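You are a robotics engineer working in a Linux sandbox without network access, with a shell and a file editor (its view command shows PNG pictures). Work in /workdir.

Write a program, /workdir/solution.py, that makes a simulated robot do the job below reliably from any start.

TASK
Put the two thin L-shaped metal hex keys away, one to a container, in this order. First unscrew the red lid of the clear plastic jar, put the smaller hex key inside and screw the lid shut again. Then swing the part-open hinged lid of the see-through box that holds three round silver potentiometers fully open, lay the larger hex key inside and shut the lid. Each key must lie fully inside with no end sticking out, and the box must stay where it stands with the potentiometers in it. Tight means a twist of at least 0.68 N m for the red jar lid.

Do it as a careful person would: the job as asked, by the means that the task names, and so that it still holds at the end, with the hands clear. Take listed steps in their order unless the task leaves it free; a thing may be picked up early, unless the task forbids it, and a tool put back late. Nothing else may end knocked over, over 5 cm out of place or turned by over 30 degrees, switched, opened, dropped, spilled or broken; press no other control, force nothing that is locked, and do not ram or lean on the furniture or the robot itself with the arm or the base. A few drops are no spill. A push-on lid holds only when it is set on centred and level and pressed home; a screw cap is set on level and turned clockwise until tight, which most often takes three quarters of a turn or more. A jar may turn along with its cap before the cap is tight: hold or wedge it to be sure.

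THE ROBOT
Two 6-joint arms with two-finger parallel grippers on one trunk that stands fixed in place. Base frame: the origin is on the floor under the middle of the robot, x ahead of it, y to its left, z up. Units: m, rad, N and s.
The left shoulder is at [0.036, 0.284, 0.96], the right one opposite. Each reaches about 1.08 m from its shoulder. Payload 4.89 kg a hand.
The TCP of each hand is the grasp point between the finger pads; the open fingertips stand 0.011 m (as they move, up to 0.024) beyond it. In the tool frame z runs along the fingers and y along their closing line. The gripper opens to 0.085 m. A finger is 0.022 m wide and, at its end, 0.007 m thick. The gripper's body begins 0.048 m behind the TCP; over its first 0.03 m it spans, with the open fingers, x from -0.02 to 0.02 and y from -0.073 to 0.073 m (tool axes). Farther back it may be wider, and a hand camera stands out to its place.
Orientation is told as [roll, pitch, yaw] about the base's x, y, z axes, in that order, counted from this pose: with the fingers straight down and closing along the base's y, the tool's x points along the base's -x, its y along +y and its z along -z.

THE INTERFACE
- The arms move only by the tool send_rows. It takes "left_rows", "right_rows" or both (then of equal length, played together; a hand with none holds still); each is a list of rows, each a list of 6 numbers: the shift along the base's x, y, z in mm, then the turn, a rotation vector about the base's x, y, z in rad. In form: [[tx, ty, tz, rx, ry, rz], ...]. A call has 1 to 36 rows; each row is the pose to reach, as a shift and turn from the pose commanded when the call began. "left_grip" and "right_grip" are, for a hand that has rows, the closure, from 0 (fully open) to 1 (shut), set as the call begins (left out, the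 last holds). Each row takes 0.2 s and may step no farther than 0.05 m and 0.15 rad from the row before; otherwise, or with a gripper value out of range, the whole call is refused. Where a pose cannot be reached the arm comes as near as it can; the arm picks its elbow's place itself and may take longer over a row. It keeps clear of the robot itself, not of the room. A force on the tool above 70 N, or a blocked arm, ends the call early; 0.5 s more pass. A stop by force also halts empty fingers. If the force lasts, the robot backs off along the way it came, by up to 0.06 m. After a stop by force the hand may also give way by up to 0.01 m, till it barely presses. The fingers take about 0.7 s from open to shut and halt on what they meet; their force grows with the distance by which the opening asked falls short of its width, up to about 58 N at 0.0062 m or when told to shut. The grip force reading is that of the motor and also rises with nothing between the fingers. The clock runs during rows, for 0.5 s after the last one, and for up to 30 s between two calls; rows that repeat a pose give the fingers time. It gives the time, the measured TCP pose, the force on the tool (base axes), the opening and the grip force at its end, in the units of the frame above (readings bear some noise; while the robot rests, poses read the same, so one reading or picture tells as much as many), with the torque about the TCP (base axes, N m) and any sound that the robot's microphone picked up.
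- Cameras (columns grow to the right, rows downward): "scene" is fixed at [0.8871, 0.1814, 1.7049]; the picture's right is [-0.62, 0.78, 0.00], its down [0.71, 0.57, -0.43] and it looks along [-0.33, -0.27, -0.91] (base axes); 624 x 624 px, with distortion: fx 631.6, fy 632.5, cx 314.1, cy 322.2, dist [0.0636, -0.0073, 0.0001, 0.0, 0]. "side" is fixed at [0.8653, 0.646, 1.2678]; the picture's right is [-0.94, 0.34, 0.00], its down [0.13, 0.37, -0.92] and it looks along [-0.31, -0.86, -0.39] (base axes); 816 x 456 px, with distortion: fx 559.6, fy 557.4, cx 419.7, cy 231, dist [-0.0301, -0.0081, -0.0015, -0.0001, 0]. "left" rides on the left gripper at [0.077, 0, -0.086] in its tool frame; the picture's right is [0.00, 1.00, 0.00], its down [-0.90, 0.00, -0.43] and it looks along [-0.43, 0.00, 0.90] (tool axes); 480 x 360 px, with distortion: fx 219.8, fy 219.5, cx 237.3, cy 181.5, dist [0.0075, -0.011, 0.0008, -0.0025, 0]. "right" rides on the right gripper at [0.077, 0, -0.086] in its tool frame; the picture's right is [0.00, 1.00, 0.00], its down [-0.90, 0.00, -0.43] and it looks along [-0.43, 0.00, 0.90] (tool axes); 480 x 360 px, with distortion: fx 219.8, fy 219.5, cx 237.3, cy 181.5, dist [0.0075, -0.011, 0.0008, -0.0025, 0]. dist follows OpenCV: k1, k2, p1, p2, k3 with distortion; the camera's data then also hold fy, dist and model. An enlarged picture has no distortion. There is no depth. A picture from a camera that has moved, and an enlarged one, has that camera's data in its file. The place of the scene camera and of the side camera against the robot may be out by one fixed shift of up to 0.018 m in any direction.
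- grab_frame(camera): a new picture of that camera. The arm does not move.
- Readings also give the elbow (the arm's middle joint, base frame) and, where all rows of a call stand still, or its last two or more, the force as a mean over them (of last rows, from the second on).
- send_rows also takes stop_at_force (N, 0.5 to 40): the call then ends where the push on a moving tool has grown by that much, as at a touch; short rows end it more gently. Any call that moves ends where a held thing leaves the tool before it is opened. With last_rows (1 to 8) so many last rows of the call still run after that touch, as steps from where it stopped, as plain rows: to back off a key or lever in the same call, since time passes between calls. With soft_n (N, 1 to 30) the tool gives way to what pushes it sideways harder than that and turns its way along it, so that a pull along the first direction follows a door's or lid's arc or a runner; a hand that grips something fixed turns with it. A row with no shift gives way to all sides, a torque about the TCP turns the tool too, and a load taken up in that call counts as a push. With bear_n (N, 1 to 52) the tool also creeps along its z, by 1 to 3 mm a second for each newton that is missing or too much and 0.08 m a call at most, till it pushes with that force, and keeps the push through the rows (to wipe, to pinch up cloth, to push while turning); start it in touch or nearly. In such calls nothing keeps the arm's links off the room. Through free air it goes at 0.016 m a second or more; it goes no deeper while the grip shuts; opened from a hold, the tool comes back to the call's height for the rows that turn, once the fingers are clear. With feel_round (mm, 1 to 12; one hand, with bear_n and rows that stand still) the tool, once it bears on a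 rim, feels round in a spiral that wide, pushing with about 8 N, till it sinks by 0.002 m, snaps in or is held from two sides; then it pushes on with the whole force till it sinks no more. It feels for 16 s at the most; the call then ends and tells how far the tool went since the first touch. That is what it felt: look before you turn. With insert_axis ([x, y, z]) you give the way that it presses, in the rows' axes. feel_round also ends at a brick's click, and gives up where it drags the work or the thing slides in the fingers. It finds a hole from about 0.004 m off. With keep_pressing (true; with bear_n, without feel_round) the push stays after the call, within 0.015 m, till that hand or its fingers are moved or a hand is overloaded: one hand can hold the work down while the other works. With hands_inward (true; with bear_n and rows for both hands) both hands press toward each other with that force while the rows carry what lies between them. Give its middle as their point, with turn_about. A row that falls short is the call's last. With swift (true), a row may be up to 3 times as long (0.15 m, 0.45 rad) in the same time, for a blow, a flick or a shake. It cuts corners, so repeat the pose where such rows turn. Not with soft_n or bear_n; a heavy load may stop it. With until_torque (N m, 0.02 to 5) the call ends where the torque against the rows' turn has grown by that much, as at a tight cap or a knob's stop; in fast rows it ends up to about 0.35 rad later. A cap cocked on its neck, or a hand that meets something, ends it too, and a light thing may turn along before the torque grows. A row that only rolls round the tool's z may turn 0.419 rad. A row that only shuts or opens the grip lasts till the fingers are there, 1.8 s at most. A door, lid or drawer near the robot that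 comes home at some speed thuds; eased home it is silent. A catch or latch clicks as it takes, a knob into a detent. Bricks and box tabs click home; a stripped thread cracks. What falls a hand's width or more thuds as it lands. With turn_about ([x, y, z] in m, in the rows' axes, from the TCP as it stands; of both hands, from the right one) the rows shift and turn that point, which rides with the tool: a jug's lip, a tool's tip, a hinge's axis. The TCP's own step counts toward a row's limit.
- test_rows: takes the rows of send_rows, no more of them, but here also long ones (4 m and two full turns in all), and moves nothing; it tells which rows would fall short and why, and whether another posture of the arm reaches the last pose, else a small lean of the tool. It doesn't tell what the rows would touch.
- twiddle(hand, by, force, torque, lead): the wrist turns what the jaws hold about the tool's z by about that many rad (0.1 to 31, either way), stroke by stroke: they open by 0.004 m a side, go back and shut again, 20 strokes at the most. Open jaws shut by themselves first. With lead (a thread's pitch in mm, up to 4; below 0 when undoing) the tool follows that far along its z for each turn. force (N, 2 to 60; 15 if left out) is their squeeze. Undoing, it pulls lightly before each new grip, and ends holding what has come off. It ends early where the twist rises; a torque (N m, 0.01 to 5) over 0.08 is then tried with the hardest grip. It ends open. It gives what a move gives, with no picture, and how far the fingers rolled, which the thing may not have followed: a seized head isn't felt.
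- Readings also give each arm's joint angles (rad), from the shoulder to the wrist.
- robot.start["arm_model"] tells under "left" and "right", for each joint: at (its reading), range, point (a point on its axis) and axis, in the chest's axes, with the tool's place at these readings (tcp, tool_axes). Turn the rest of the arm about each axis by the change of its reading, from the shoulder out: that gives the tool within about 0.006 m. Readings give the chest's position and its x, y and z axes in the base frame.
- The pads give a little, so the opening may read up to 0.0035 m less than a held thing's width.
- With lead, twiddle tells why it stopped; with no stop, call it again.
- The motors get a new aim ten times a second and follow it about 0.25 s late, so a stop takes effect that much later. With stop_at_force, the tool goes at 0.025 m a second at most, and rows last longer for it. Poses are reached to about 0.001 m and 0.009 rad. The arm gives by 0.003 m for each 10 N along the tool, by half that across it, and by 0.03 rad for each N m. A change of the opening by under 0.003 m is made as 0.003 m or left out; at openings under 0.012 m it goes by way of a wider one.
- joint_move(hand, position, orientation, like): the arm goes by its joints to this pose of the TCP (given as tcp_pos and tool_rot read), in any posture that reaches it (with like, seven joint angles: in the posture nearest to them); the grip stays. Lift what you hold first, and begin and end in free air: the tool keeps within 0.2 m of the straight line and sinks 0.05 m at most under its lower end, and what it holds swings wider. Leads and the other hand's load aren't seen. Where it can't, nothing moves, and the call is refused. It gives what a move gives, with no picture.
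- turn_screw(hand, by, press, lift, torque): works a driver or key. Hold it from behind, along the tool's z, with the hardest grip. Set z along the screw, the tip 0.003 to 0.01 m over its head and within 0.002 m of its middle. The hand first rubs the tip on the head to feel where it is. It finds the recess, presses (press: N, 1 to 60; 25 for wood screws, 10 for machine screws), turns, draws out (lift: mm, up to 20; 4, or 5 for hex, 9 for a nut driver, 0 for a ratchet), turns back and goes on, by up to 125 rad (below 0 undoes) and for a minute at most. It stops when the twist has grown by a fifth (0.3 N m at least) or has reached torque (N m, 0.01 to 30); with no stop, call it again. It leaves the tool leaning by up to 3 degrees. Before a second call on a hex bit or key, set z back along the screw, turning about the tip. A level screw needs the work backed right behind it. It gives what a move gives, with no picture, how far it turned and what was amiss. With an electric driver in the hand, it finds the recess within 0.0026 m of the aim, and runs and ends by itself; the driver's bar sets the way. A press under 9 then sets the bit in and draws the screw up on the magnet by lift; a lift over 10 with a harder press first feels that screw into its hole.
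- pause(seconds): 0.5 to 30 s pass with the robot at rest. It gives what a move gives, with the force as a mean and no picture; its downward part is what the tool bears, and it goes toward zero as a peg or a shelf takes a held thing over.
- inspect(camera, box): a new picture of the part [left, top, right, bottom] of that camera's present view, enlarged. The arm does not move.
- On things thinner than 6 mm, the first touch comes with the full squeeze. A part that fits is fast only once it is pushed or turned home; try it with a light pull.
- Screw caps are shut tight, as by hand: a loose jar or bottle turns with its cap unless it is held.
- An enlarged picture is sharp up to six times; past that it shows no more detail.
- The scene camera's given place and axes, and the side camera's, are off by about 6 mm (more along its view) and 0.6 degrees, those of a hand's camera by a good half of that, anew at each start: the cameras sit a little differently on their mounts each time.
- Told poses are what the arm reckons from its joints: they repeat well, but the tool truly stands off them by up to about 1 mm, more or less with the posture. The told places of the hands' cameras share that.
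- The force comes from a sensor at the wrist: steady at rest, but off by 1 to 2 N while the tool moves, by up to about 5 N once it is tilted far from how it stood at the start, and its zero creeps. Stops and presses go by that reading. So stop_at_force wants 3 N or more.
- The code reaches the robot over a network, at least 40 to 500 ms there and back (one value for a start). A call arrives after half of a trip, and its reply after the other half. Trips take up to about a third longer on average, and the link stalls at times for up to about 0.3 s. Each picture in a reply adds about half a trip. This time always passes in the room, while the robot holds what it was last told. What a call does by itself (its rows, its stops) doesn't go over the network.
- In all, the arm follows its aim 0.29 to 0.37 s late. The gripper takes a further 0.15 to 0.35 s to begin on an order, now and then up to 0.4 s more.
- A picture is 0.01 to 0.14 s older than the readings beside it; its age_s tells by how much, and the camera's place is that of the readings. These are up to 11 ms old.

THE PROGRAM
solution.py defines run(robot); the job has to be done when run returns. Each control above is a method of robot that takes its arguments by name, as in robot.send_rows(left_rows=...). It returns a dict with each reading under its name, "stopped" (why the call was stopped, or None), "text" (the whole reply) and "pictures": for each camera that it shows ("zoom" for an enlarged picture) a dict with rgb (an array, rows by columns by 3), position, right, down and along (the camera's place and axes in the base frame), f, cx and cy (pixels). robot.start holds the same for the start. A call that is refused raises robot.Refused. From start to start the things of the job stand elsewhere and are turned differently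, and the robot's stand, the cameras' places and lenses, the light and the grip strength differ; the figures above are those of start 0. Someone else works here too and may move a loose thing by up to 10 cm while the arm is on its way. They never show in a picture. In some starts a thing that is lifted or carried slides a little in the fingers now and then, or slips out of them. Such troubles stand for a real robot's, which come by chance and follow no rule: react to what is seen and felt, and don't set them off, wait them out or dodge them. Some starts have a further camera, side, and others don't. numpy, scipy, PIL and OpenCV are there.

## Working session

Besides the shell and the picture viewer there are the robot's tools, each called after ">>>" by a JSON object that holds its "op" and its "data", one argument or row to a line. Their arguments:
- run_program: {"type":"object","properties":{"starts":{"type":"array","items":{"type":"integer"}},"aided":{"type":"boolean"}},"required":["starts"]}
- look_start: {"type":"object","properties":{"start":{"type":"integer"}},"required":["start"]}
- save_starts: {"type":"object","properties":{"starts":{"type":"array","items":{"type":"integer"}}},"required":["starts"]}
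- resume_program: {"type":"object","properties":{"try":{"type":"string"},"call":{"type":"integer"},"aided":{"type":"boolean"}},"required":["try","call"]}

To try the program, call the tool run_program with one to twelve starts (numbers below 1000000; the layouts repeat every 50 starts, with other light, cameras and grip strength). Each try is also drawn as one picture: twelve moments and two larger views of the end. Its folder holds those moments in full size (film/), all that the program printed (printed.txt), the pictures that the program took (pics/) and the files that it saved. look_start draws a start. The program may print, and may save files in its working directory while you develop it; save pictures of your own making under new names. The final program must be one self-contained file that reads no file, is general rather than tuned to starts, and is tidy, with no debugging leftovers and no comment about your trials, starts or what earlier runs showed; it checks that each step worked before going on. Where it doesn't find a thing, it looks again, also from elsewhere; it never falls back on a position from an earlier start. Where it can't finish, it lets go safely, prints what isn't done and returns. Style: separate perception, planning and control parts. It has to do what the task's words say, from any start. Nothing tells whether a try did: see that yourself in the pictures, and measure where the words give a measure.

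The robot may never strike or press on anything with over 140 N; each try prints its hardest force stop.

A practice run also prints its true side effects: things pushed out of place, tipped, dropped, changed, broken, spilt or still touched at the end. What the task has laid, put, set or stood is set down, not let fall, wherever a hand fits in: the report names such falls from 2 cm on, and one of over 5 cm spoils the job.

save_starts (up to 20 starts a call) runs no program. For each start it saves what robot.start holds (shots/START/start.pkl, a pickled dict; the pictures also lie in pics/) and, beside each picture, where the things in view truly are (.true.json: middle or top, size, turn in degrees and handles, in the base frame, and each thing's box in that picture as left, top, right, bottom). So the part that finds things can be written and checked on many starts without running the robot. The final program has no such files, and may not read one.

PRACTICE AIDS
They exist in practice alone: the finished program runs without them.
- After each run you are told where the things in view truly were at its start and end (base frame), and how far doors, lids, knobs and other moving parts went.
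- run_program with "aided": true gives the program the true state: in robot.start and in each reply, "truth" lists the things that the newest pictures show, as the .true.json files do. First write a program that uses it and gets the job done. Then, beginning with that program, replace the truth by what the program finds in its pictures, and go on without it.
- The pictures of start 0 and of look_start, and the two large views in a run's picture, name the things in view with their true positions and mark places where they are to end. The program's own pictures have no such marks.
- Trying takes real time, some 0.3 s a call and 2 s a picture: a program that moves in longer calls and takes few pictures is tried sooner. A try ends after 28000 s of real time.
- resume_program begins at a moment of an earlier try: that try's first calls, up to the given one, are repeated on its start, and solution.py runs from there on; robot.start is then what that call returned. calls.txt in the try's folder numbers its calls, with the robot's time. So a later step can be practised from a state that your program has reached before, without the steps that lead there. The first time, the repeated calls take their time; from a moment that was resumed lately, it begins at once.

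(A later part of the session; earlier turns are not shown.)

>>> {"op": "run_program", "data": {
  "starts": [202,213,227,238,244,310,319,328,335,347]
}}

```text
start 202: the program ran to its end; ended at 822 s after 322 calls; force stops 0; side effects: none; picture: runs/033_start202/film.png
truly, at the start (base frame, m): plastic jar middle [0.82, -0.17, 0.903], turned -90.0 degrees; small hex key middle [0.715, -0.249, 0.862], turned 178.0 degrees; clear box lid middle [0.831, 0.03, 0.922], turned to 49.7 degrees (shut 0.0, open 120.0); large hex key middle [0.691, -0.086, 0.862], turned 3.0 degrees; clear parts box middle [0.82, 0.03, 0.878], turned -90.0 degrees; red jar lid middle [0.82, -0.17, 0.94], turned -90.0 degrees
truly, at the end (base frame, m): plastic jar middle [0.821, -0.171, 0.903], turned -90.0 degrees; small hex key middle [0.892, -0.356, 0.862], turned 126.0 degrees; clear box lid middle [0.831, 0.03, 0.922], turned to 49.7 degrees (shut 0.0, open 120.0); large hex key middle [0.691, -0.086, 0.862], turned 3.0 degrees; clear parts box middle [0.82, 0.03, 0.878], turned -90.0 degrees; long clamp handle middle [0.603, 0.627, 1.015], turned to -100.0 degrees (shut -540.0, open 1440.0); long clamp head middle [0.611, 0.62, 0.947], slid to 0.0 (shut -0.04, open 0.039); long clamp jaw middle [0.596, 0.63, 0.911], slid to -0.0005 (shut -0.003, open 0.008); vice jaw middle [0.621, 0.42, 0.812], slid to -0.0 (shut 0.0, open 0.1); long bass pickup middle [0.448, 0.816, 0.929], turned -90.0 degrees; black bass bridge middle [0.396, 0.778, 0.915], turned -87.0 degrees; tape hook middle [0.743, 0.352, 0.872], slid to -0.0 (shut 0.0, open 0.045)
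truly, parts that move: clear box lid turns from 0 (shut) to 120 (open) degrees: 49.7 at the start, 49.7 to 49.7 on the way, 49.7 at the end; long clamp handle turns from -540 (shut) to 1440 (open) degrees: -100 at the start, -100 to -100 on the way, -100 at the end; long clamp head slides from -40 (shut) to 39 (open) mm: 0 at the start, 0 to 0 on the way, 0 at the end; long clamp jaw slides from -3 (shut) to 8 (open) mm: -0.5 at the start, -0.5 to -0.5 on the way, -0.5 at the end; vice jaw slides from 0 (shut) to 100 (open) mm: -0 at the start, -0 to -0 on the way, -0 at the end; potentiometer shaft turns from 0 (shut) to 300 (open) degrees: -0 at the start, -0 to -0 on the way, -0 at the end; potentiometer shaft turns from 0 (shut) to 300 (open) degrees: 0 at the start, 0 to 0 on the way, 0 at the end; potentiometer shaft turns from 0 (shut) to 300 (open) degrees: -0 at the start, -0 to -0 on the way, -0 at the end
Done: find the things.
Done: open the jar.
Trouble with "put the small key into the jar": the small hex key is not in the right hand.
Trouble with "put the small key into the jar": the small hex key is not to be seen.
Trouble with "put the small key into the jar": the small hex key is not to be seen.
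Trouble with "put the small key into the jar": the small hex key is not to be seen.
Not done: put the small key into the jar, screw the jar shut, open the box, lay the large key into the box, shut the box
Done: draw the hands back.

start 213: the program ran to its end; ended at 678 s after 300 calls; force stops 0; side effects: none; picture: runs/033_start213/film.png
truly, at the start (base frame, m): plastic jar middle [0.87, -0.17, 0.903], turned -90.0 degrees; small hex key middle [0.792, -0.047, 0.862], turned -81.0 degrees; clear box lid middle [0.881, 0.03, 0.922], turned to 49.7 degrees (shut 0.0, open 120.0); large hex key middle [0.775, 0.211, 0.862], turned -22.0 degrees; clear parts box middle [0.87, 0.03, 0.878], turned -90.0 degrees; tape hook middle [0.793, 0.352, 0.872], slid to -0.0 (shut 0.0, open 0.045); vice jaw middle [0.671, 0.42, 0.812], slid to -0.0 (shut 0.0, open 0.1)
truly, at the end (base frame, m): plastic jar middle [0.871, -0.173, 0.903], turned -92.0 degrees; small hex key middle [0.859, -0.182, 0.866], turned 49.0 degrees; clear box lid middle [0.869, 0.03, 0.898], turned to -0.0 degrees (shut 0.0, open 120.0); large hex key middle [0.866, 0.025, 0.874], turned 116.0 degrees; clear parts box middle [0.87, 0.03, 0.878], turned -90.0 degrees; vice jaw middle [0.671, 0.42, 0.812], slid to -0.0 (shut 0.0, open 0.1)
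truly, parts that move: clear box lid turns from 0 (shut) to 120 (open) degrees: 49.7 at the start, -0 to 120 on the way, -0 at the end; tape hook slides from 0 (shut) to 45 (open) mm: -0 at the start, -0 to -0 on the way, -0 at the end; vice jaw slides from 0 (shut) to 100 (open) mm: -0 at the start, -0 to -0 on the way, -0 at the end; long clamp handle turns from -540 (shut) to 1440 (open) degrees: -100 at the start, -100 to -100 on the way, -100 at the end; long clamp head slides from -40 (shut) to 39 (open) mm: 0 at the start, 0 to 0 on the way, 0 at the end; long clamp jaw slides from -3 (shut) to 8 (open) mm: -0.5 at the start, -0.5 to -0.5 on the way, -0.5 at the end; potentiometer shaft turns from 0 (shut) to 300 (open) degrees: -0 at the start, -0 to -0 on the way, 0 at the end; potentiometer shaft turns from 0 (shut) to 300 (open) degrees: 0 at the start, 0 to 0 on the way, 0 at the end
Done: find the things.
Done: open the jar.
Trouble with "put the small key into the jar": the right hand did not get to [ 0.831 -0.355  0.918]: stopped in row 24 (right hand): the held thing left the tool; the commanded pose is now the measured one.
Trouble with "put the small key into the jar": the right hand did not get to [ 0.831 -0.355  0.918]: stopped in row 15 (right hand): the held thing left the tool; the commanded pose is now the measured one.
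Done: put the small key into the jar.
The jar lid is tightened with 1.03 N m.
Done: screw the jar shut.
Done: open the box.
Done: lay the large key into the box.
Done: shut the box.
Done: draw the hands back.

start 227: the program ran to its end; ended at 596 s after 257 calls; force stops 0; side effects: none; picture: runs/033_start227/film.png
truly, at the start (base frame, m): plastic jar middle [0.82, -0.12, 0.903], turned -90.0 degrees; small hex key middle [0.898, 0.052, 0.862], turned 156.0 degrees; clear box lid middle [0.831, 0.08, 0.922], turned to 49.7 degrees (shut 0.0, open 120.0); large hex key middle [0.723, 0.209, 0.862], turned 141.0 degrees; clear parts box middle [0.82, 0.08, 0.878], turned -90.0 degrees; red jar lid middle [0.82, -0.12, 0.94], turned -90.0 degrees
truly, at the end (base frame, m): plastic jar middle [0.819, -0.123, 0.903], turned -93.0 degrees; small hex key middle [0.817, -0.123, 0.866], turned -4.0 degrees; clear box lid middle [0.819, 0.08, 0.898], turned to -0.0 degrees (shut 0.0, open 120.0); large hex key middle [0.817, 0.072, 0.877], turned 122.0 degrees; clear parts box middle [0.82, 0.08, 0.878], turned -90.0 degrees; vice jaw middle [0.621, 0.47, 0.812], slid to -0.0 (shut 0.0, open 0.1); tape hook middle [0.743, 0.402, 0.872], slid to -0.0 (shut 0.0, open 0.045)
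truly, parts that move: clear box lid turns from 0 (shut) to 120 (open) degrees: 49.7 at the start, -0 to 120 on the way, -0 at the end; long clamp handle turns from -540 (shut) to 1440 (open) degrees: -100 at the start, -100 to -100 on the way, -100 at the end; long clamp head slides from -40 (shut) to 39 (open) mm: 0 at the start, 0 to 0 on the way, 0 at the end; long clamp jaw slides from -3 (shut) to 8 (open) mm: -0.5 at the start, -0.5 to -0.5 on the way, -0.5 at the end; vice jaw slides from 0 (shut) to 100 (open) mm: -0 at the start, -0 to -0 on the way, -0 at the end; tape hook slides from 0 (shut) to 45 (open) mm: -0 at the start, -0 to -0 on the way, -0 at the end; potentiometer shaft turns from 0 (shut) to 300 (open) degrees: -0 at the start, -0 to -0 on the way, 0 at the end; potentiometer shaft turns from 0 (shut) to 300 (open) degrees: 0 at the start, 0 to 0 on the way, 0 at the end
Done: find the things.
Done: open the jar.
Done: put the small key into the jar.
The jar lid is tightened with 1.05 N m.
Done: screw the jar shut.
Done: open the box.
Done: lay the large key into the box.
Done: shut the box.
Done: draw the hands back.

start 238: the program ran to its end; ended at 515 s after 245 calls; force stops 0; side effects: none; picture: runs/033_start238/film.png
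truly, at the start (base frame, m): plastic jar middle [0.82, -0.22, 0.903], turned -90.0 degrees; small hex key middle [0.683, 0.005, 0.862], turned -24.0 degrees; clear box lid middle [0.831, -0.02, 0.922], turned to 49.7 degrees (shut 0.0, open 120.0); large hex key middle [0.688, -0.072, 0.862], turned 95.0 degrees; clear parts box middle [0.82, -0.02, 0.878], turned -90.0 degrees
truly, at the end (base frame, m): plastic jar middle [0.82, -0.22, 0.903], turned -92.0 degrees; small hex key middle [0.809, -0.212, 0.872], turned -78.0 degrees; clear box lid middle [0.819, -0.02, 0.898], turned to -0.0 degrees (shut 0.0, open 120.0); large hex key middle [0.814, -0.026, 0.877], turned 105.0 degrees; clear parts box middle [0.82, -0.02, 0.878], turned -90.0 degrees; vice jaw middle [0.621, 0.37, 0.812], slid to -0.0 (shut 0.0, open 0.1); long bar clamp middle [0.586, 0.594, 0.8], turned -90.0 degrees
truly, parts that move: clear box lid turns from 0 (shut) to 120 (open) degrees: 49.7 at the start, -0 to 120 on the way, -0 at the end; long clamp handle turns from -540 (shut) to 1440 (open) degrees: -100 at the start, -100 to -100 on the way, -100 at the end; long clamp head slides from -40 (shut) to 39 (open) mm: 0 at the start, 0 to 0 on the way, 0 at the end; long clamp jaw slides from -3 (shut) to 8 (open) mm: -0.5 at the start, -0.5 to -0.5 on the way, -0.5 at the end; vice jaw slides from 0 (shut) to 100 (open) mm: -0 at the start, -0 to -0 on the way, -0 at the end; potentiometer shaft turns from 0 (shut) to 300 (open) degrees: -0 at the start, -0 to -0 on the way, 0 at the end; tape hook slides from 0 (shut) to 45 (open) mm: -0 at the start, -0 to -0 on the way, -0 at the end; potentiometer shaft turns from 0 (shut) to 300 (open) degrees: 0 at the start, 0 to 0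 on the way, 0 at the end
Done: find the things.
Done: open the jar.
Done: put the small key into the jar.
The jar lid is tightened with 1.08 N m.
Done: screw the jar shut.
Done: open the box.
Done: lay the large key into the box.
Done: shut the box.
Done: draw the hands back.

start 244: the program ran to its end; ended at 786 s after 362 calls; force stops 0; side effects: none; picture: runs/033_start244/film.png
truly, at the start (base frame, m): plastic jar middle [0.77, -0.22, 0.903], turned -90.0 degrees; small hex key middle [0.635, -0.012, 0.862], turned -168.0 degrees; clear box lid middle [0.781, -0.02, 0.922], turned to 49.7 degrees (shut 0.0, open 120.0); large hex key middle [0.75, 0.124, 0.862], turned -52.0 degrees; clear parts box middle [0.77, -0.02, 0.878], turned -90.0 degrees; tape hook middle [0.693, 0.302, 0.872], slid to -0.0 (shut 0.0, open 0.045); small tape measure middle [0.715, 0.334, 0.873], turned -90.0 degrees; vice jaw middle [0.571, 0.37, 0.812], slid to -0.0 (shut 0.0, open 0.1); long clamp handle middle [0.553, 0.577, 1.015], turned to -100.0 degrees (shut -540.0, open 1440.0); potentiometer shaft middle [0.773, 0.012, 0.887], turned to -0.0 degrees (shut 0.0, open 300.0); volume potentiometer middle [0.77, 0.012, 0.873], turned -90.0 degrees; potentiometer shaft middle [0.773, -0.019, 0.887], turned to 0.0 degrees (shut 0.0, open 300.0); red jar lid middle [0.77, -0.22, 0.94], turned -90.0 degrees; long clamp head middle [0.561, 0.57, 0.947], slid to 0.0 (shut -0.04, open 0.039); vice handle middle [0.57, 0.362, 0.767], turned to -0.0 degrees (shut 0.0, open 4500.0); volume potentiometer middle [0.77, -0.02, 0.873], turned -82.0 degrees
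truly, at the end (base frame, m): plastic jar middle [0.77, -0.221, 0.903], turned -90.0 degrees; small hex key middle [0.725, -0.361, 0.88], turned -162.0 degrees; clear box lid middle [0.781, -0.02, 0.922], turned to 49.7 degrees (shut 0.0, open 120.0); large hex key middle [0.75, 0.124, 0.862], turned -52.0 degrees; clear parts box middle [0.77, -0.02, 0.878], turned -90.0 degrees; long clamp handle middle [0.553, 0.577, 1.015], turned to -100.0 degrees (shut -540.0, open 1440.0); long clamp head middle [0.561, 0.57, 0.947], slid to 0.0 (shut -0.04, open 0.039); long clamp jaw middle [0.546, 0.58, 0.911], slid to -0.0005 (shut -0.003, open 0.008); long bass pickup middle [0.398, 0.766, 0.929], turned -90.0 degrees; black bass bridge middle [0.346, 0.728, 0.915], turned -87.0 degrees; vice jaw middle [0.571, 0.37, 0.812], slid to -0.0 (shut 0.0, open 0.1); red jar lid middle [0.692, -0.359, 0.869], turned -66.0 degrees; long bar clamp middle [0.536, 0.594, 0.8], turned -90.0 degrees; oak routing template middle [0.497, 0.768, 0.912], turned -90.0 degrees; bass guitar body middle [0.505, 0.729, 0.893], turned -90.0 degrees; tape hook middle [0.693, 0.302, 0.872], slid to -0.0 (shut 0.0, open 0.045)
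truly, parts that move: clear box lid turns from 0 (shut) to 120 (open) degrees: 49.7 at the start, 49.7 to 49.7 on the way, 49.7 at the end; tape hook slides from 0 (shut) to 45 (open) mm: -0 at the start, -0 to -0 on the way, -0 at the end; vice jaw slides from 0 (shut) to 100 (open) mm: -0 at the start, -0 to -0 on the way, -0 at the end; long clamp handle turns from -540 (shut) to 1440 (open) degrees: -100 at the start, -100 to -100 on the way, -100 at the end; potentiometer shaft turns from 0 (shut) to 300 (open) degrees: -0 at the start, -0 to -0 on the way, -0 at the end; potentiometer shaft turns from 0 (shut) to 300 (open) degrees: 0 at the start, 0 to 0 on the way, 0 at the end; long clamp head slides from -40 (shut) to 39 (open) mm: 0 at the start, 0 to 0 on the way, 0 at the end; vice handle turns from 0 (shut) to 4500 (open) degrees: -0 at the start, -0 to -0 on the way, -0 at the end
Done: find the things.
Done: open the jar.
Trouble with "put the small key into the jar": the small hex key is not in the right hand.
Trouble with "put the small key into the jar": the small hex key is not to be seen.
Trouble with "put the small key into the jar": the small hex key is not to be seen.
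Trouble with "put the small key into the jar": the small hex key is not to be seen.
Not done: put the small key into the jar, screw the jar shut, open the box, lay the large key into the box, shut the box
Done: draw the hands back.

start 310: the program ran to its end; ended at 607 s after 246 calls; force stops 0; side effects: none; picture: runs/033_start310/film.png
truly, at the start (base frame, m): plastic jar middle [0.87, -0.17, 0.903], turned -90.0 degrees; small hex key middle [0.951, -0.012, 0.862], turned -152.0 degrees; clear box lid middle [0.881, 0.03, 0.922], turned to 49.7 degrees (shut 0.0, open 120.0); large hex key middle [0.943, 0.167, 0.862], turned -28.0 degrees; clear parts box middle [0.87, 0.03, 0.878], turned -90.0 degrees
truly, at the end (base frame, m): plastic jar middle [0.87, -0.171, 0.903], turned -92.0 degrees; small hex key middle [0.87, -0.176, 0.872], turned 99.0 degrees; clear box lid middle [0.869, 0.03, 0.898], turned to -0.0 degrees (shut 0.0, open 120.0); large hex key middle [0.87, 0.036, 0.877], turned -7.0 degrees; clear parts box middle [0.87, 0.03, 0.878], turned -90.0 degrees; long clamp handle middle [0.653, 0.627, 1.015], turned to -100.0 degrees (shut -540.0, open 1440.0); long clamp jaw middle [0.646, 0.631, 0.911], slid to -0.0005 (shut -0.003, open 0.008); vice jaw middle [0.671, 0.42, 0.812], slid to -0.0 (shut 0.0, open 0.1)
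truly, parts that move: clear box lid turns from 0 (shut) to 120 (open) degrees: 49.7 at the start, -0 to 120 on the way, -0 at the end; long clamp handle turns from -540 (shut) to 1440 (open) degrees: -100 at the start, -100 to -100 on the way, -100 at the end; long clamp head slides from -40 (shut) to 39 (open) mm: 0 at the start, 0 to 0 on the way, 0 at the end; long clamp jaw slides from -3 (shut) to 8 (open) mm: -0.5 at the start, -0.5 to -0.5 on the way, -0.5 at the end; vice jaw slides from 0 (shut) to 100 (open) mm: -0 at the start, -0 to -0 on the way, -0 at the end; potentiometer shaft turns from 0 (shut) to 300 (open) degrees: -0 at the start, -0 to -0 on the way, 0 at the end; potentiometer shaft turns from 0 (shut) to 300 (open) degrees: 0 at the start, 0 to 0 on the way, 0 at the end; potentiometer shaft turns from 0 (shut) to 300 (open) degrees: -0 at the start, -0 to -0 on the way, 0 at the end
Done: find the things.
Done: open the jar.
Done: put the small key into the jar.
The jar lid is tightened with 1.03 N m.
Done: screw the jar shut.
Done: open the box.
Done: lay the large key into the box.
Done: shut the box.
Done: draw the hands back.

start 319: the program ran to its end; ended at 550 s after 240 calls; force stops 0; side effects: none; picture: runs/033_start319/film.png
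truly, at the start (base frame, m): plastic jar middle [0.77, -0.17, 0.903], turned -90.0 degrees; small hex key middle [0.691, -0.053, 0.862], turned 27.0 degrees; clear box lid middle [0.781, 0.03, 0.922], turned to 49.7 degrees (shut 0.0, open 120.0); large hex key middle [0.838, 0.229, 0.862], turned 145.0 degrees; clear parts box middle [0.77, 0.03, 0.878], turned -90.0 degrees; red jar lid middle [0.77, -0.17, 0.94], turned -90.0 degrees; tape hook middle [0.693, 0.352, 0.872], slid to -0.0 (shut 0.0, open 0.045); potentiometer shaft middle [0.773, 0.062, 0.887], turned to -0.0 degrees (shut 0.0, open 300.0); small tape measure middle [0.715, 0.384, 0.873], turned -90.0 degrees; potentiometer shaft middle [0.773, 0.031, 0.887], turned to 0.0 degrees (shut 0.0, open 300.0); volume potentiometer middle [0.77, 0.062, 0.873], turned -90.0 degrees; volume potentiometer middle [0.77, 0.03, 0.873], turned -82.0 degrees; potentiometer shaft middle [0.773, 0.0, 0.887], turned to -0.0 degrees (shut 0.0, open 300.0); vice jaw middle [0.571, 0.42, 0.812], slid to -0.0 (shut 0.0, open 0.1); volume potentiometer middle [0.77, -0.001, 0.873], turned -74.0 degrees
truly, at the end (base frame, m): plastic jar middle [0.771, -0.17, 0.903], turned -91.0 degrees; small hex key middle [0.788, -0.179, 0.866], turned 111.0 degrees; clear box lid middle [0.769, 0.03, 0.898], turned to -0.0 degrees (shut 0.0, open 120.0); large hex key middle [0.771, 0.025, 0.874], turned 119.0 degrees; clear parts box middle [0.77, 0.03, 0.878], turned -90.0 degrees; vice jaw middle [0.571, 0.42, 0.812], slid to -0.0 (shut 0.0, open 0.1); tape hook middle [0.693, 0.352, 0.872], slid to -0.0 (shut 0.0, open 0.045); small tape measure middle [0.715, 0.384, 0.873], turned -90.0 degrees
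truly, parts that move: clear box lid turns from 0 (shut) to 120 (open) degrees: 49.7 at the start, -0 to 119.8 on the way, -0 at the end; tape hook slides from 0 (shut) to 45 (open) mm: -0 at the start, -0 to -0 on the way, -0 at the end; potentiometer shaft turns from 0 (shut) to 300 (open) degrees: -0 at the start, -0 to -0 on the way, 0 at the end; potentiometer shaft turns from 0 (shut) to 300 (open) degrees: 0 at the start, 0 to 0 on the way, 0 at the end; potentiometer shaft turns from 0 (shut) to 300 (open) degrees: -0 at the start, -0 to -0 on the way, 0 at the end; vice jaw slides from 0 (shut) to 100 (open) mm: -0 at the start, -0 to -0 on the way, -0 at the end; long clamp jaw slides from -3 (shut) to 8 (open) mm: -0.5 at the start, -0.5 to -0.5 on the way, -0.5 at the end; potentiometer shaft turns from 0 (shut) to 300 (open) degrees: -0 at the start, -0 to -0 on the way, -0 at the end
Done: find the things.
Done: open the jar.
Done: put the small key into the jar.
The jar lid is tightened with 1.05 N m.
Done: screw the jar shut.
Done: open the box.
Done: lay the large key into the box.
Done: shut the box.
Done: draw the hands back.

start 328: the program ran to its end; ended at 713 s after 333 calls; force stops 0; side effects: none; picture: runs/033_start328/film.png
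truly, at the start (base frame, m): plastic jar middle [0.87, -0.17, 0.903], turned -90.0 degrees; small hex key middle [0.734, -0.221, 0.862], turned -124.0 degrees; clear box lid middle [0.881, 0.03, 0.922], turned to 49.7 degrees (shut 0.0, open 120.0); large hex key middle [0.851, 0.221, 0.862], turned 61.0 degrees; clear parts box middle [0.87, 0.03, 0.878], turned -90.0 degrees; red jar lid middle [0.87, -0.17, 0.94], turned -90.0 degrees
truly, at the end (base frame, m): plastic jar middle [0.781, -0.123, 0.903], turned -90.0 degrees; small hex key middle [0.776, -0.136, 0.866], turned 100.0 degrees; clear box lid middle [0.869, 0.03, 0.898], turned to -0.0 degrees (shut 0.0, open 120.0); large hex key middle [0.869, 0.029, 0.877], turned 130.0 degrees; clear parts box middle [0.87, 0.03, 0.878], turned -90.0 degrees; vice jaw middle [0.671, 0.42, 0.812], slid to -0.0 (shut 0.0, open 0.1)
truly, parts that move: clear box lid turns from 0 (shut) to 120 (open) degrees: 49.7 at the start, -0 to 120 on the way, -0 at the end; long clamp handle turns from -540 (shut) to 1440 (open) degrees: -100 at the start, -100 to -100 on the way, -100 at the end; long clamp head slides from -40 (shut) to 39 (open) mm: 0 at the start, 0 to 0 on the way, 0 at the end; long clamp jaw slides from -3 (shut) to 8 (open) mm: -0.5 at the start, -0.5 to -0.5 on the way, -0.5 at the end; vice jaw slides from 0 (shut) to 100 (open) mm: -0 at the start, -0 to -0 on the way, -0 at the end; potentiometer shaft turns from 0 (shut) to 300 (open) degrees: -0 at the start, -0 to -0 on the way, 0 at the end; potentiometer shaft turns from 0 (shut) to 300 (open) degrees: 0 at the start, 0 to 0 on the way, 0 at the end; tape hook slides from 0 (shut) to 45 (open) mm: -0 at the start, -0 to -0 on the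 way, -0 at the end
Done: find the things.
Trouble with "open the jar": the right hand did not get to [ 0.786 -0.312  0.893]: stopped in row 24 (right hand): the held thing left the tool; the commanded pose is now the measured one.
Done: open the jar.
Trouble with "put the small key into the jar": the jar has been moved.
Trouble with "put the small key into the jar": the right hand did not get to [ 0.826 -0.342  0.917]: stopped in row 4 (right hand): the held thing left the tool; the commanded pose is now the measured one.
Done: put the small key into the jar.
The jar lid is tightened with 1.05 N m.
Done: screw the jar shut.
Done: open the box.
Trouble with "lay the large key into the box": the large hex key is not in the left hand.
Trouble with "lay the large key into the box": the left hand did not get to [0.855 0.029 0.929]: stopped in row 4 (left hand): the held thing left the tool; the commanded pose is now the measured one.
Done: lay the large key into the box.
Done: shut the box.
Done: draw the hands back.

start 335: the program ran to its end; ended at 684 s after 284 calls; force stops 0; side effects: none; picture: runs/033_start335/film.png
truly, at the start (base frame, m): plastic jar middle [0.82, -0.17, 0.903], turned -90.0 degrees; small hex key middle [0.92, -0.089, 0.862], turned 81.0 degrees; clear box lid middle [0.831, 0.03, 0.922], turned to 49.7 degrees (shut 0.0, open 120.0); large hex key middle [0.827, 0.177, 0.862], turned -23.0 degrees; clear parts box middle [0.82, 0.03, 0.878], turned -90.0 degrees
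truly, at the end (base frame, m): plastic jar middle [0.819, -0.172, 0.903], turned -93.0 degrees; small hex key middle [0.825, -0.165, 0.866], turned 119.0 degrees; clear box lid middle [0.819, 0.03, 0.898], turned to -0.0 degrees (shut 0.0, open 120.0); large hex key middle [0.814, 0.026, 0.866], turned 121.0 degrees; clear parts box middle [0.82, 0.03, 0.878], turned -90.0 degrees; long clamp handle middle [0.603, 0.627, 1.015], turned to -100.0 degrees (shut -540.0, open 1440.0); long clamp head middle [0.611, 0.62, 0.947], slid to 0.0 (shut -0.04, open 0.039); long clamp jaw middle [0.596, 0.63, 0.911], slid to -0.0005 (shut -0.003, open 0.008); vice jaw middle [0.621, 0.42, 0.812], slid to -0.0 (shut 0.0, open 0.1); long bass pickup middle [0.448, 0.816, 0.929], turned -90.0 degrees; black bass bridge middle [0.396, 0.778, 0.915], turned -87.0 degrees
truly, parts that move: clear box lid turns from 0 (shut) to 120 (open) degrees: 49.7 at the start, -0 to 120 on the way, -0 at the end; long clamp handle turns from -540 (shut) to 1440 (open) degrees: -100 at the start, -100 to -100 on the way, -100 at the end; long clamp head slides from -40 (shut) to 39 (open) mm: 0 at the start, 0 to 0 on the way, 0 at the end; long clamp jaw slides from -3 (shut) to 8 (open) mm: -0.5 at the start, -0.5 to -0.5 on the way, -0.5 at the end; vice jaw slides from 0 (shut) to 100 (open) mm: -0 at the start, -0 to -0 on the way, -0 at the end; tape hook slides from 0 (shut) to 45 (open) mm: -0 at the start, -0 to -0 on the way, -0 at the end; potentiometer shaft turns from 0 (shut) to 300 (open) degrees: -0 at the start, -0 to -0 on the way, 0 at the end; potentiometer shaft turns from 0 (shut) to 300 (open) degrees: 0 at the start, 0 to 0 on the way, 0 at the end
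Done: find the things.
Done: open the jar.
Done: put the small key into the jar.
The jar lid is tightened with 1.04 N m.
Done: screw the jar shut.
Done: open the box.
Trouble with "lay the large key into the box": the left hand did not get to [0.811 0.024 0.928]: stopped in row 16 (left hand): the held thing left the tool; the commanded pose is now the measured one.
Trouble with "lay the large key into the box": the left hand did not get to [0.811 0.033 0.929]: stopped in row 14 (left hand): the held thing left the tool; the commanded pose is now the measured one.
Done: lay the large key into the box.
Done: shut the box.
Done: draw the hands back.

start 347: the program ran to its end; ended at 548 s after 241 calls; force stops 0; side effects: none; picture: runs/033_start347/film.png
truly, at the start (base frame, m): plastic jar middle [0.82, -0.17, 0.903], turned -90.0 degrees; small hex key middle [0.806, 0.142, 0.862], turned -150.0 degrees; clear box lid middle [0.831, 0.03, 0.922], turned to 49.7 degrees (shut 0.0, open 120.0); large hex key middle [0.883, 0.141, 0.862], turned 117.0 degrees; clear parts box middle [0.82, 0.03, 0.878], turned -90.0 degrees; red jar lid middle [0.82, -0.17, 0.94], turned -90.0 degrees; tape hook middle [0.743, 0.352, 0.872], slid to -0.0 (shut 0.0, open 0.045); small tape measure middle [0.765, 0.384, 0.873], turned -90.0 degrees; vice jaw middle [0.621, 0.42, 0.812], slid to -0.0 (shut 0.0, open 0.1); potentiometer shaft middle [0.823, 0.062, 0.887], turned to -0.0 degrees (shut 0.0, open 300.0); potentiometer shaft middle [0.823, 0.0, 0.887], turned to -0.0 degrees (shut 0.0, open 300.0)
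truly, at the end (base frame, m): plastic jar middle [0.819, -0.172, 0.903], turned -93.0 degrees; small hex key middle [0.825, -0.175, 0.866], turned 112.0 degrees; clear box lid middle [0.819, 0.03, 0.898], turned to -0.0 degrees (shut 0.0, open 120.0); large hex key middle [0.817, 0.025, 0.874], turned 105.0 degrees; clear parts box middle [0.82, 0.03, 0.878], turned -90.0 degrees; vice jaw middle [0.621, 0.42, 0.812], slid to -0.0 (shut 0.0, open 0.1); tape hook middle [0.743, 0.352, 0.872], slid to -0.0 (shut 0.0, open 0.045)
truly, parts that move: clear box lid turns from 0 (shut) to 120 (open) degrees: 49.7 at the start, -0 to 120 on the way, -0 at the end; tape hook slides from 0 (shut) to 45 (open) mm: -0 at the start, -0 to -0 on the way, -0 at the end; vice jaw slides from 0 (shut) to 100 (open) mm: -0 at the start, -0 to -0 on the way, -0 at the end; potentiometer shaft turns from 0 (shut) to 300 (open) degrees: -0 at the start, -0 to -0 on the way, 0 at the end; potentiometer shaft turns from 0 (shut) to 300 (open) degrees: -0 at the start, -0 to -0 on the way, 0 at the end; long clamp head slides from -40 (shut) to 39 (open) mm: 0 at the start, 0 to 0 on the way, 0 at the end; long clamp jaw slides from -3 (shut) to 8 (open) mm: -0.5 at the start, -0.5 to -0.5 on the way, -0.5 at the end; potentiometer shaft turns from 0 (shut) to 300 (open) degrees: -0 at the start, -0 to -0 on the way, -0 at the end
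Done: find the things.
Done: open the jar.
Done: put the small key into the jar.
The jar lid is tightened with 1.09 N m.
Done: screw the jar shut.
Done: open the box.
Done: lay the large key into the box.
Done: shut the box.
Done: draw the hands back.
```

```bash
cd /workdir; ls runs | tail -30; cat runs/033_start244/printed.txt; echo; cat runs/033_start202/printed.txt; wc -l src/*.py
```

```text
028_start86
028_start87
028_start88
028_start90
028_start91
029_start82
029_start87
029_start88
029_start92
029_start93
029_start94
029_start95
029_start99
030_start61
030_start82
030_start88
031_start100
031_start101
032_start61
032_start88
033_start202
033_start213
033_start227
033_start238
033_start244
033_start310
033_start319
033_start328
033_start335
033_start347
Done: find the things.
Done: open the jar.
Trouble with "put the small key into the jar": the small hex key is not in the right hand.
Trouble with "put the small key into the jar": the small hex key is not to be seen.
Trouble with "put the small key into the jar": the small hex key is not to be seen.
Trouble with "put the small key into the jar": the small hex key is not to be seen.
Not done: put the small key into the jar, screw the jar shut, open the box, lay the large key into the box, shut the box
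Done: draw the hands back.

Done: find the things.
Done: open the jar.
Trouble with "put the small key into the jar": the small hex key is not in the right hand.
Trouble with "put the small key into the jar": the small hex key is not to be seen.
Trouble with "put the small key into the jar": the small hex key is not to be seen.
Trouble with "put the small key into the jar": the small hex key is not to be seen.
Not done: put the small key into the jar, screw the jar shut, open the box, lay the large key into the box, shut the box
Done: draw the hands back.
    17 src/00_header.py
   126 src/10_geometry.py
   115 src/15_shapes.py
    78 src/20_view.py
    81 src/21_survey.py
    78 src/22_ground.py
   196 src/23_keys.py
    49 src/24_jar.py
    95 src/25_box.py
    93 src/26_sights.py
    65 src/30_chain.py
   189 src/31_routes.py
    83 src/32_layout.py
   203 src/33_keyplans.py
   118 src/34_lidplans.py
   121 src/40_control.py
    59 src/41_mover.py
   133 src/42_skills.py
   274 src/50_lookout.py
   377 src/60_job.py
  2550 total
```

```bash
cd /workdir; cat src/60_job.py
```

```text
# ======================================================================================
# The job
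# ======================================================================================

class Job:
    """The steps of the job. Each has a check that looks at how things stand, and is taken until that check passes."""
    TRIES, SEARCHES = 15, 3

    def __init__(self, rig, ground):
        self.layout = Layout(ground)
        self.mover = Mover(rig, self.layout)
        self.look = Lookout(rig, self.mover, self.layout)
        self.twist, self.flap_pushes, self.flap_level = 0.0, 0, math.inf

    # ---- Laying things down ----

    def leave_load(self, arm, floor):
        """Notes that what the hand carried lies below it now, on a floor of that height."""
        load, key, arm.load = arm.load, arm.load.key, None
        if key:
            place, axes = arm.pose.times(key.pose)
            level = Pose(lift(place, floor + key.size.thick / 2), about_z(bearing(axes[:, 0])))
            self.layout.keys[key.size] = key._replace(pose=level)
        elif load is LID_LOAD:
            self.layout.lid = lift(arm.pose.p, floor + LID_HEIGHT)
        else:
            self.layout.jar = lift(arm.pose.p, floor)

    def lay_down(self, arm, pose, floor):
        self.mover.go(arm, pose.shifted(0.015 * UP))
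        set_down(arm, pose)
        self.leave_load(arm, floor)
        arm.nudge(0.035 * UP, step=0.01)

    def lay_aside(self, arm, taker):
        """Lays the load on a free spot where the taker can get at it."""
        layout, relief, key = self.layout, self.mover.relief(), arm.load.key
        pose = plan_handover(arm, key, taker, relief) if key else plan_lid_rest(arm, relief, layout.jar)
        self.lay_down(arm, pose, layout.ground.height)

    # ---- The jar ----

    def hold_jar(self):
        layout, mover = self.layout, self.mover
        hold = plan_hold(mover.arms, mover.relief('jar'), layout.jar)
        holder = hold.holder
        mover.flip(holder, hold.ready(layout.jar))
        holder.set_opening(FULL_OPENING)
        self.look.mind_the_jar(holder)
        mover.go(holder, hold.holding(layout.jar).backed(RUN_UP))
        seen = self.look.eyes.glance(holder, JAR, layout.jar)
        print('holder sees', seen and (1000 * (seen.centre - layout.jar)).round(1))  #dev
        aside = heading(hold.way + math.pi / 2)
        if seen is None or apart(seen.centre, layout.jar) > 0.02 or abs(dot(seen.centre - layout.jar, aside)) > 0.008:
            raise Trouble('the jar is not where it was')
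        layout.jar = layout.jar + aside * dot(seen.centre - layout.jar, aside)
        holder.move(hold.holding(layout.jar).backed(RUN_UP))
        if holder.move(hold.holding(layout.jar), 0.005, stop_at_force=5.0):
            raise Trouble('the hand met something on its way to the jar')
        grip_across(holder, 2 * JAR_RADIUS, 'jar')
        self.look.jar()
        return hold

    def reach_for(self, top, arm, grip):
        """Brings the open fingers down about the lid or the jar's neck, after a last look at it."""
        arm.set_opening(FULL_OPENING)
        self.mover.go(arm, grip.shifted(0.035 * UP))
        if self.look.seems_moved(arm, top):
            raise Trouble('the jar or its lid is not where it was')
        come_down(arm, grip)

    def take_lid(self, arm, yaw):
        """Picks the loose lid up from the bench, with the hand turned to about that yaw."""
        self.look.loose_lid()
        cost, grip = plan_lid_grip(arm, self.mover.relief('lid'), self.layout.lid, yaw)
        if np.isinf(cost):
            raise Trouble('the hand finds no room at the jar lid')
        self.reach_for(self.layout.lid, arm, grip)
        grip_across(arm, 2 * LID_RADIUS, 'jar lid')
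        self.layout.lid = None
        lift_off(arm, LID_LOAD)

    def put_jar_back(self):
        """Takes a jar that somebody has put in an awkward place back to where it stood at first."""
        layout = self.layout
        self.look.jar()
        foot = layout.jar
        arm, grip = plan_jar_grip(self.mover.arms, self.mover.relief('jar'), foot, layout.jar_home)
        self.reach_for(layout.jar_top, arm, grip)
        load = Load('jar', grip_across(arm, 2 * RING_RADIUS, 'jar', 0.012), grip.local(circle(foot, JAR_RADIUS)))
        layout.jar, layout.lid = None, None if layout.jar_covered else layout.lid
        lift_off(arm, load)
        self.lay_down(arm, grip.shifted(layout.jar_home - foot), layout.ground.height)
        self.look.jar()

    def jar_is_open(self):
        self.look.jar()
        return not self.layout.jar_covered

    def open_jar(self):
        hold = self.hold_jar()
        self.reach_for(self.layout.lid, hold.turner, hold.turning(self.layout.lid, 0.0))
        unscrew(hold.turner)
        self.layout.lid = None
        lift_off(hold.turner, LID_LOAD)
        self.lay_aside(hold.turner, hold.turner)
        self.mover.unflip(hold.holder)

    def jar_is_shut(self):
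        self.look.jar()
        return self.layout.jar_covered and self.twist > TIGHTEN_TO

    def keep_lid_at_hand(self):
        """Lays the lid elsewhere if the hand that holds the jar would bar the way to it."""
        layout = self.layout
        hold = plan_hold(self.mover.arms, self.mover.relief('jar', 'lid'), layout.jar)
        relief = layout.relief(['lid'], [hold.stance(layout.jar)])
        if layout.lid is not None and np.isinf(plan_lid_grip(hold.turner, relief, layout.lid, 0.0)[0]):
            print('lid barred')  #dev
            self.take_lid(hold.turner, 0.0)
            self.lay_down(hold.turner, plan_lid_rest(hold.turner, relief, layout.jar), layout.ground.height)

    def shut_jar(self):
        layout, mover = self.layout, self.mover
        if layout.jar_covered:
            self.open_jar()
        self.keep_lid_at_hand()
        hold = self.hold_jar()
        turner, seat = hold.turner, hold.turning(layout.jar + (SHUT_JAR_HEIGHT + 0.003) * UP, 1.0)
        self.take_lid(turner, bearing(-seat.R[:, 0]))
        mover.go(turner, seat.shifted(0.024 * UP))
        seat_lid(turner, seat.p[2])
        turner.load, layout.lid = None, seat.p
        screw_on(turner, seat)
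        self.twist = tighten(turner)
        print(f'The jar lid is tightened with {self.twist:.2f} N m.')
        turner.set_opening(FULL_OPENING)
        turner.nudge(0.04 * UP, step=0.01)
        mover.unflip(hold.holder)

    # ---- The keys ----

    def takers(self, place):
        """The arms that reach down from straight above a place, the nearest first."""
        arms = sorted(self.mover.arms, key=lambda arm: apart(arm.chain.base, place))
        above = Pose(place + 0.13 * UP, hand_axes(0.0))
        return [arm for arm in arms if arm.chain.solve(above)[0][2] > 0.45] or arms[:1]

    def last_look(self, grasp, key):
        """The grasp of a level key, set right by a look from just above it."""
        grasp.arm.set_opening(grasp.opening)
        self.mover.go(grasp.arm, at_level(grasp.arm, grasp.pose, grasp.pose.p[2] + 2 * HOVER))
        seen = self.look.eyes.glance(grasp.arm, KeySight(key.size), key.middle)
        print('hover look', seen and (1000 * length(seen.line() - key.line()).max()).round(1), round(grasp.cost, 2))  #dev
        if seen and seen.is_like(key, 0.006):
            return grasp._replace(pose=grasp.pose.shifted((seen.middle - key.middle) / 2))
        self.layout.doubted.append(key)
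        if not self.look.key(key.size).is_like(key, 0.006):
            raise Trouble(f'the {key.size.name} does not lie as it seemed to')
        return grasp

    def hover(self, arm, pose, opening):
        if abs(arm.opening - opening) > 0.002:
            arm.set_opening(opening)
        self.mover.go(arm, pose.shifted(HOVER * UP))

    def pinch(self, grasp, key, floor):
        if key.is_level:
            grasp = self.last_look(grasp, key)
        self.hover(grasp.arm, grasp.pose, grasp.opening)
        self.layout.doubted.append(key)
        set_tips_down(grasp.arm, grasp.pose, floor, 0.0005)
        load = grip_key(grasp)
        self.layout.doubted.clear()
        del self.layout.keys[key.size]
        lift_off(grasp.arm, load)

    def push_clear(self, key, floor, relief):
        self.layout.doubted.append(key)
        arm, pose, shift = plan_shove(self.mover.arms, relief, key, floor)
        self.hover(arm, pose, 0.0)
        shove(arm, pose, floor, shift)
        self.layout.keys[key.size] = key._replace(pose=key.pose.shifted(shift / 3))

    def pick_up(self, key, takers):
        """Pinches the key, by a taker if that is not much harder, and tells the arm.

        If the key cannot be taken as it lies, the lid is taken away from it or it gets a push, and None is told.
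        """
        layout, line = self.layout, key.line()
        near_lid = layout.lid_is_loose and apart(line, layout.lid).min() < LID_RADIUS + 0.02
        on_lid = near_lid and ((apart(line, layout.lid) < LID_RADIUS) & (line[:, 2] > layout.lid[2] - 0.005)).sum() > 4
        floor = layout.lid[2] if on_lid else layout.ground.height
        relief = self.mover.relief(key.size, 'lid') if on_lid else self.mover.relief(key.size)
        in_the_open = relief.room(lift(line, floor), MARGINS[-1]) > 0
        on_edge = not on_lid and (near_lid or in_the_open) and np.ptp(line[:, 2]) > 0.012
        grasps = [] if on_edge and not layout.doubts(key) else plan_grasps(self.mover.arms, relief, key, floor)
        self.look.mind_the_jar(self.look.eyes.arm)
        if grasps:
            grasp = min(grasps, key=lambda grasp: grasp.cost + 1.5 * (grasp.arm not in takers))
            self.pinch(grasp, key, floor)
            return grasp.arm
        print('clearing', near_lid, on_lid, in_the_open, on_edge)  #dev
        if near_lid and not on_lid:
            arm = self.takers(layout.lid)[0]
            self.take_lid(arm, 0.0)
            self.lay_aside(arm, arm)
        else:
            self.push_clear(key, floor, relief)
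        return None

    def fetch_key(self, size, container):
        """Gets the key, level, into a hand that reaches the container just looked into, and tells the arm."""
        takers, snapshot = self.takers(container), self.look.eyes.latest
        for _ in range(5):
            key = self.look.key(size)
            if snapshot:
                self.look.note_empty(key, container, snapshot)
            arm, snapshot = self.pick_up(key, takers), None
            if key.is_level and arm in takers:
                return arm
            if arm:
                self.lay_aside(arm, takers[0])
        raise Trouble(f'the {size.name} does not come to lie within reach')

    def key_is_in(self, size, holds, level):
        """Has the key come to lie in a container, which holds it at about that level over the bench?"""
        if size not in self.look.while_empty or self.look.key_is_near_its_place(size):
            return False
        area = self.look.change_in_container(size).area(holds, self.layout.ground.height + level)
        print('changed', round(1e6 * area))  #dev
        if area > 8e-5:
            self.layout.keys.pop(size, None)
            return True
        was_let_in = size not in self.layout.keys
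        return was_let_in and not self.look.key_is_anywhere(size)

    def small_key_is_stowed(self):
        return self.key_is_in(SMALL_KEY, self.layout.in_jar, JAR_FLOOR)

    def stow_small_key(self):
        """The key goes by way of the lid's top, where the fingers get a hold of it that is fit for the high way."""
        layout, mover = self.layout, self.mover
        self.look.loose_lid()
        self.look.jar()
        arm = self.fetch_key(SMALL_KEY, layout.jar)
        lay, grasp = plan_regrip(arm, arm.load.key, mover.relief('lid'), layout.lid)
        self.lay_down(arm, lay, layout.lid[2])
        arm.set_opening(grasp.opening)
        self.look.mind_the_jar(arm)
        mover.go(arm, grasp.pose.backed(HOVER))
        take_by_the_end(grasp)
        del layout.keys[SMALL_KEY]
        poses = plan_into_jar(arm, mover.relief(), grasp.held, layout.jar)
        mover.go(arm, poses[0])
        if self.look.seems_moved(arm, layout.jar_top):
            raise Trouble('the jar has been moved')
        let_in(arm, poses)

    def large_key_is_stowed(self):
        return self.key_is_in(LARGE_KEY, self.layout.in_box, POT_HEIGHT)

    def stow_large_key(self):
        layout, mover = self.layout, self.mover
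        self.look.box()
        arm = self.fetch_key(LARGE_KEY, layout.box.pose.p)
        poses = plan_into_box(arm, mover.relief(), arm.load.key, layout.box)
        mover.go(arm, poses[0])
        let_in(arm, poses)

    # ---- The box ----

    def push_flap(self, arm, poses):
        arm.set_opening(0.0)
        self.mover.go(arm, poses[0])
        if arm.follow(poses[1:]):
            raise Trouble('the hand met something at the lid of the box')

    def box_is_open(self):
        self.look.box()
        print('flap', round(math.degrees(self.layout.box.angle), 1))  #dev
        return self.flap_pushes > 0 and self.layout.box.angle > FLAP_OPEN - radians(6)

    def open_box(self):
        layout, mover = self.layout, self.mover
        beyond = radians(1.5) * min(self.flap_pushes, 3)
        self.push_flap(*plan_flap_opening(mover.arms, mover.relief('flap'), layout.box, beyond))
        self.flap_pushes += 1
        layout.box = layout.box._replace(angle=FLAP_OPEN)

    def box_is_shut(self):
        self.look.box()
        print('flap', round(math.degrees(self.layout.box.angle), 1))  #dev
        return self.flap_level < BOX_HEIGHT + 0.0055 and self.layout.box.angle < radians(9)

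    def shut_box(self):
        layout, mover = self.layout, self.mover
        arm, poses = plan_flap_closing(mover.arms, mover.relief('flap'), layout.box)
        self.push_flap(arm, poses)
        arm.touch_down(0.02, 5.0)
        self.flap_level = arm.pose.apply([PAD_HALF_WIDTH, 0, fingertip(0)])[2] - layout.ground.height
        print('pressed at', self.flap_level)  #dev
        arm.nudge(0.04 * UP, step=0.01)
        layout.box = layout.box._replace(angle=0.0)

    # ---- Taking the steps ----

    def free_hand(self, arm, on_the_spot):
        """Lays down what the hand carries, or notes where it was lost, and draws the hand back from the bench."""
        bench = self.layout.ground.height
        if arm.load:
            arm.rest()
            if arm.holds_load and not on_the_spot and arm.load.name != 'jar':
                return self.lay_aside(arm, arm)
            if arm.holds_load:
                arm.touch_down(arm.pose.p[2] - bench)
            self.leave_load(arm, bench)
        if arm.pose.p[2] < bench + 0.11:
            if arm.opening > 0.001:
                arm.set_opening(min(arm.opening + 0.012, FULL_OPENING))
            arm.move(arm.pose.backed(0.04), 0.01)

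    def recover(self):
        """Brings both arms into a state from which any step can begin."""
        for on_the_spot in (False, False, True):
            try:
                for arm in self.mover.free_arms:
                    self.free_hand(arm, on_the_spot)
                for arm in self.mover.arms:
                    if arm.flipped:
                        self.mover.unflip(arm)
                return
            except Trouble as trouble:
                print(f'Trouble in freeing the hands: {trouble}.')

    def achieve(self, name, is_done, act):
        searches = 0
        for count in range(self.TRIES + 1):
            try:
                if is_done():
                    print(f'Done: {name}.')
                    return True
                if count in (3, 6) and self.layout.jar_is_away:
                    self.put_jar_back()
                elif count < self.TRIES:
                    act()
            except (Trouble, ValueError) as trouble:
                print(f'Trouble with "{name}": {trouble}.')
                self.recover()
                searches += isinstance(trouble, Missing)
                if searches == self.SEARCHES:
                    break
        return False

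    def run(self):
        steps = [('find the things', lambda: len(self.layout.keys) == 2, self.look.everything),
                 ('open the jar', self.jar_is_open, self.open_jar),
                 ('put the small key into the jar', self.small_key_is_stowed, self.stow_small_key),
                 ('screw the jar shut', self.jar_is_shut, self.shut_jar),
                 ('open the box', self.box_is_open, self.open_box),
                 ('lay the large key into the box', self.large_key_is_stowed, self.stow_large_key),
                 ('shut the box', self.box_is_shut, self.shut_box)]
        while steps and self.achieve(*steps[0]):
            steps.pop(0)
        if steps:
            print('Not done:', ', '.join(name for name, _, _ in steps))
        self.achieve('draw the hands back', lambda: all(map(self.mover.parked, self.mover.arms)), self.mover.park)


def run(robot):
    rig = Rig(robot)
    try:
        ground = survey(rig)
    except Trouble as trouble:
        print(f'Nothing is done: {trouble}.')
        return
    Job(rig, ground).run()
```

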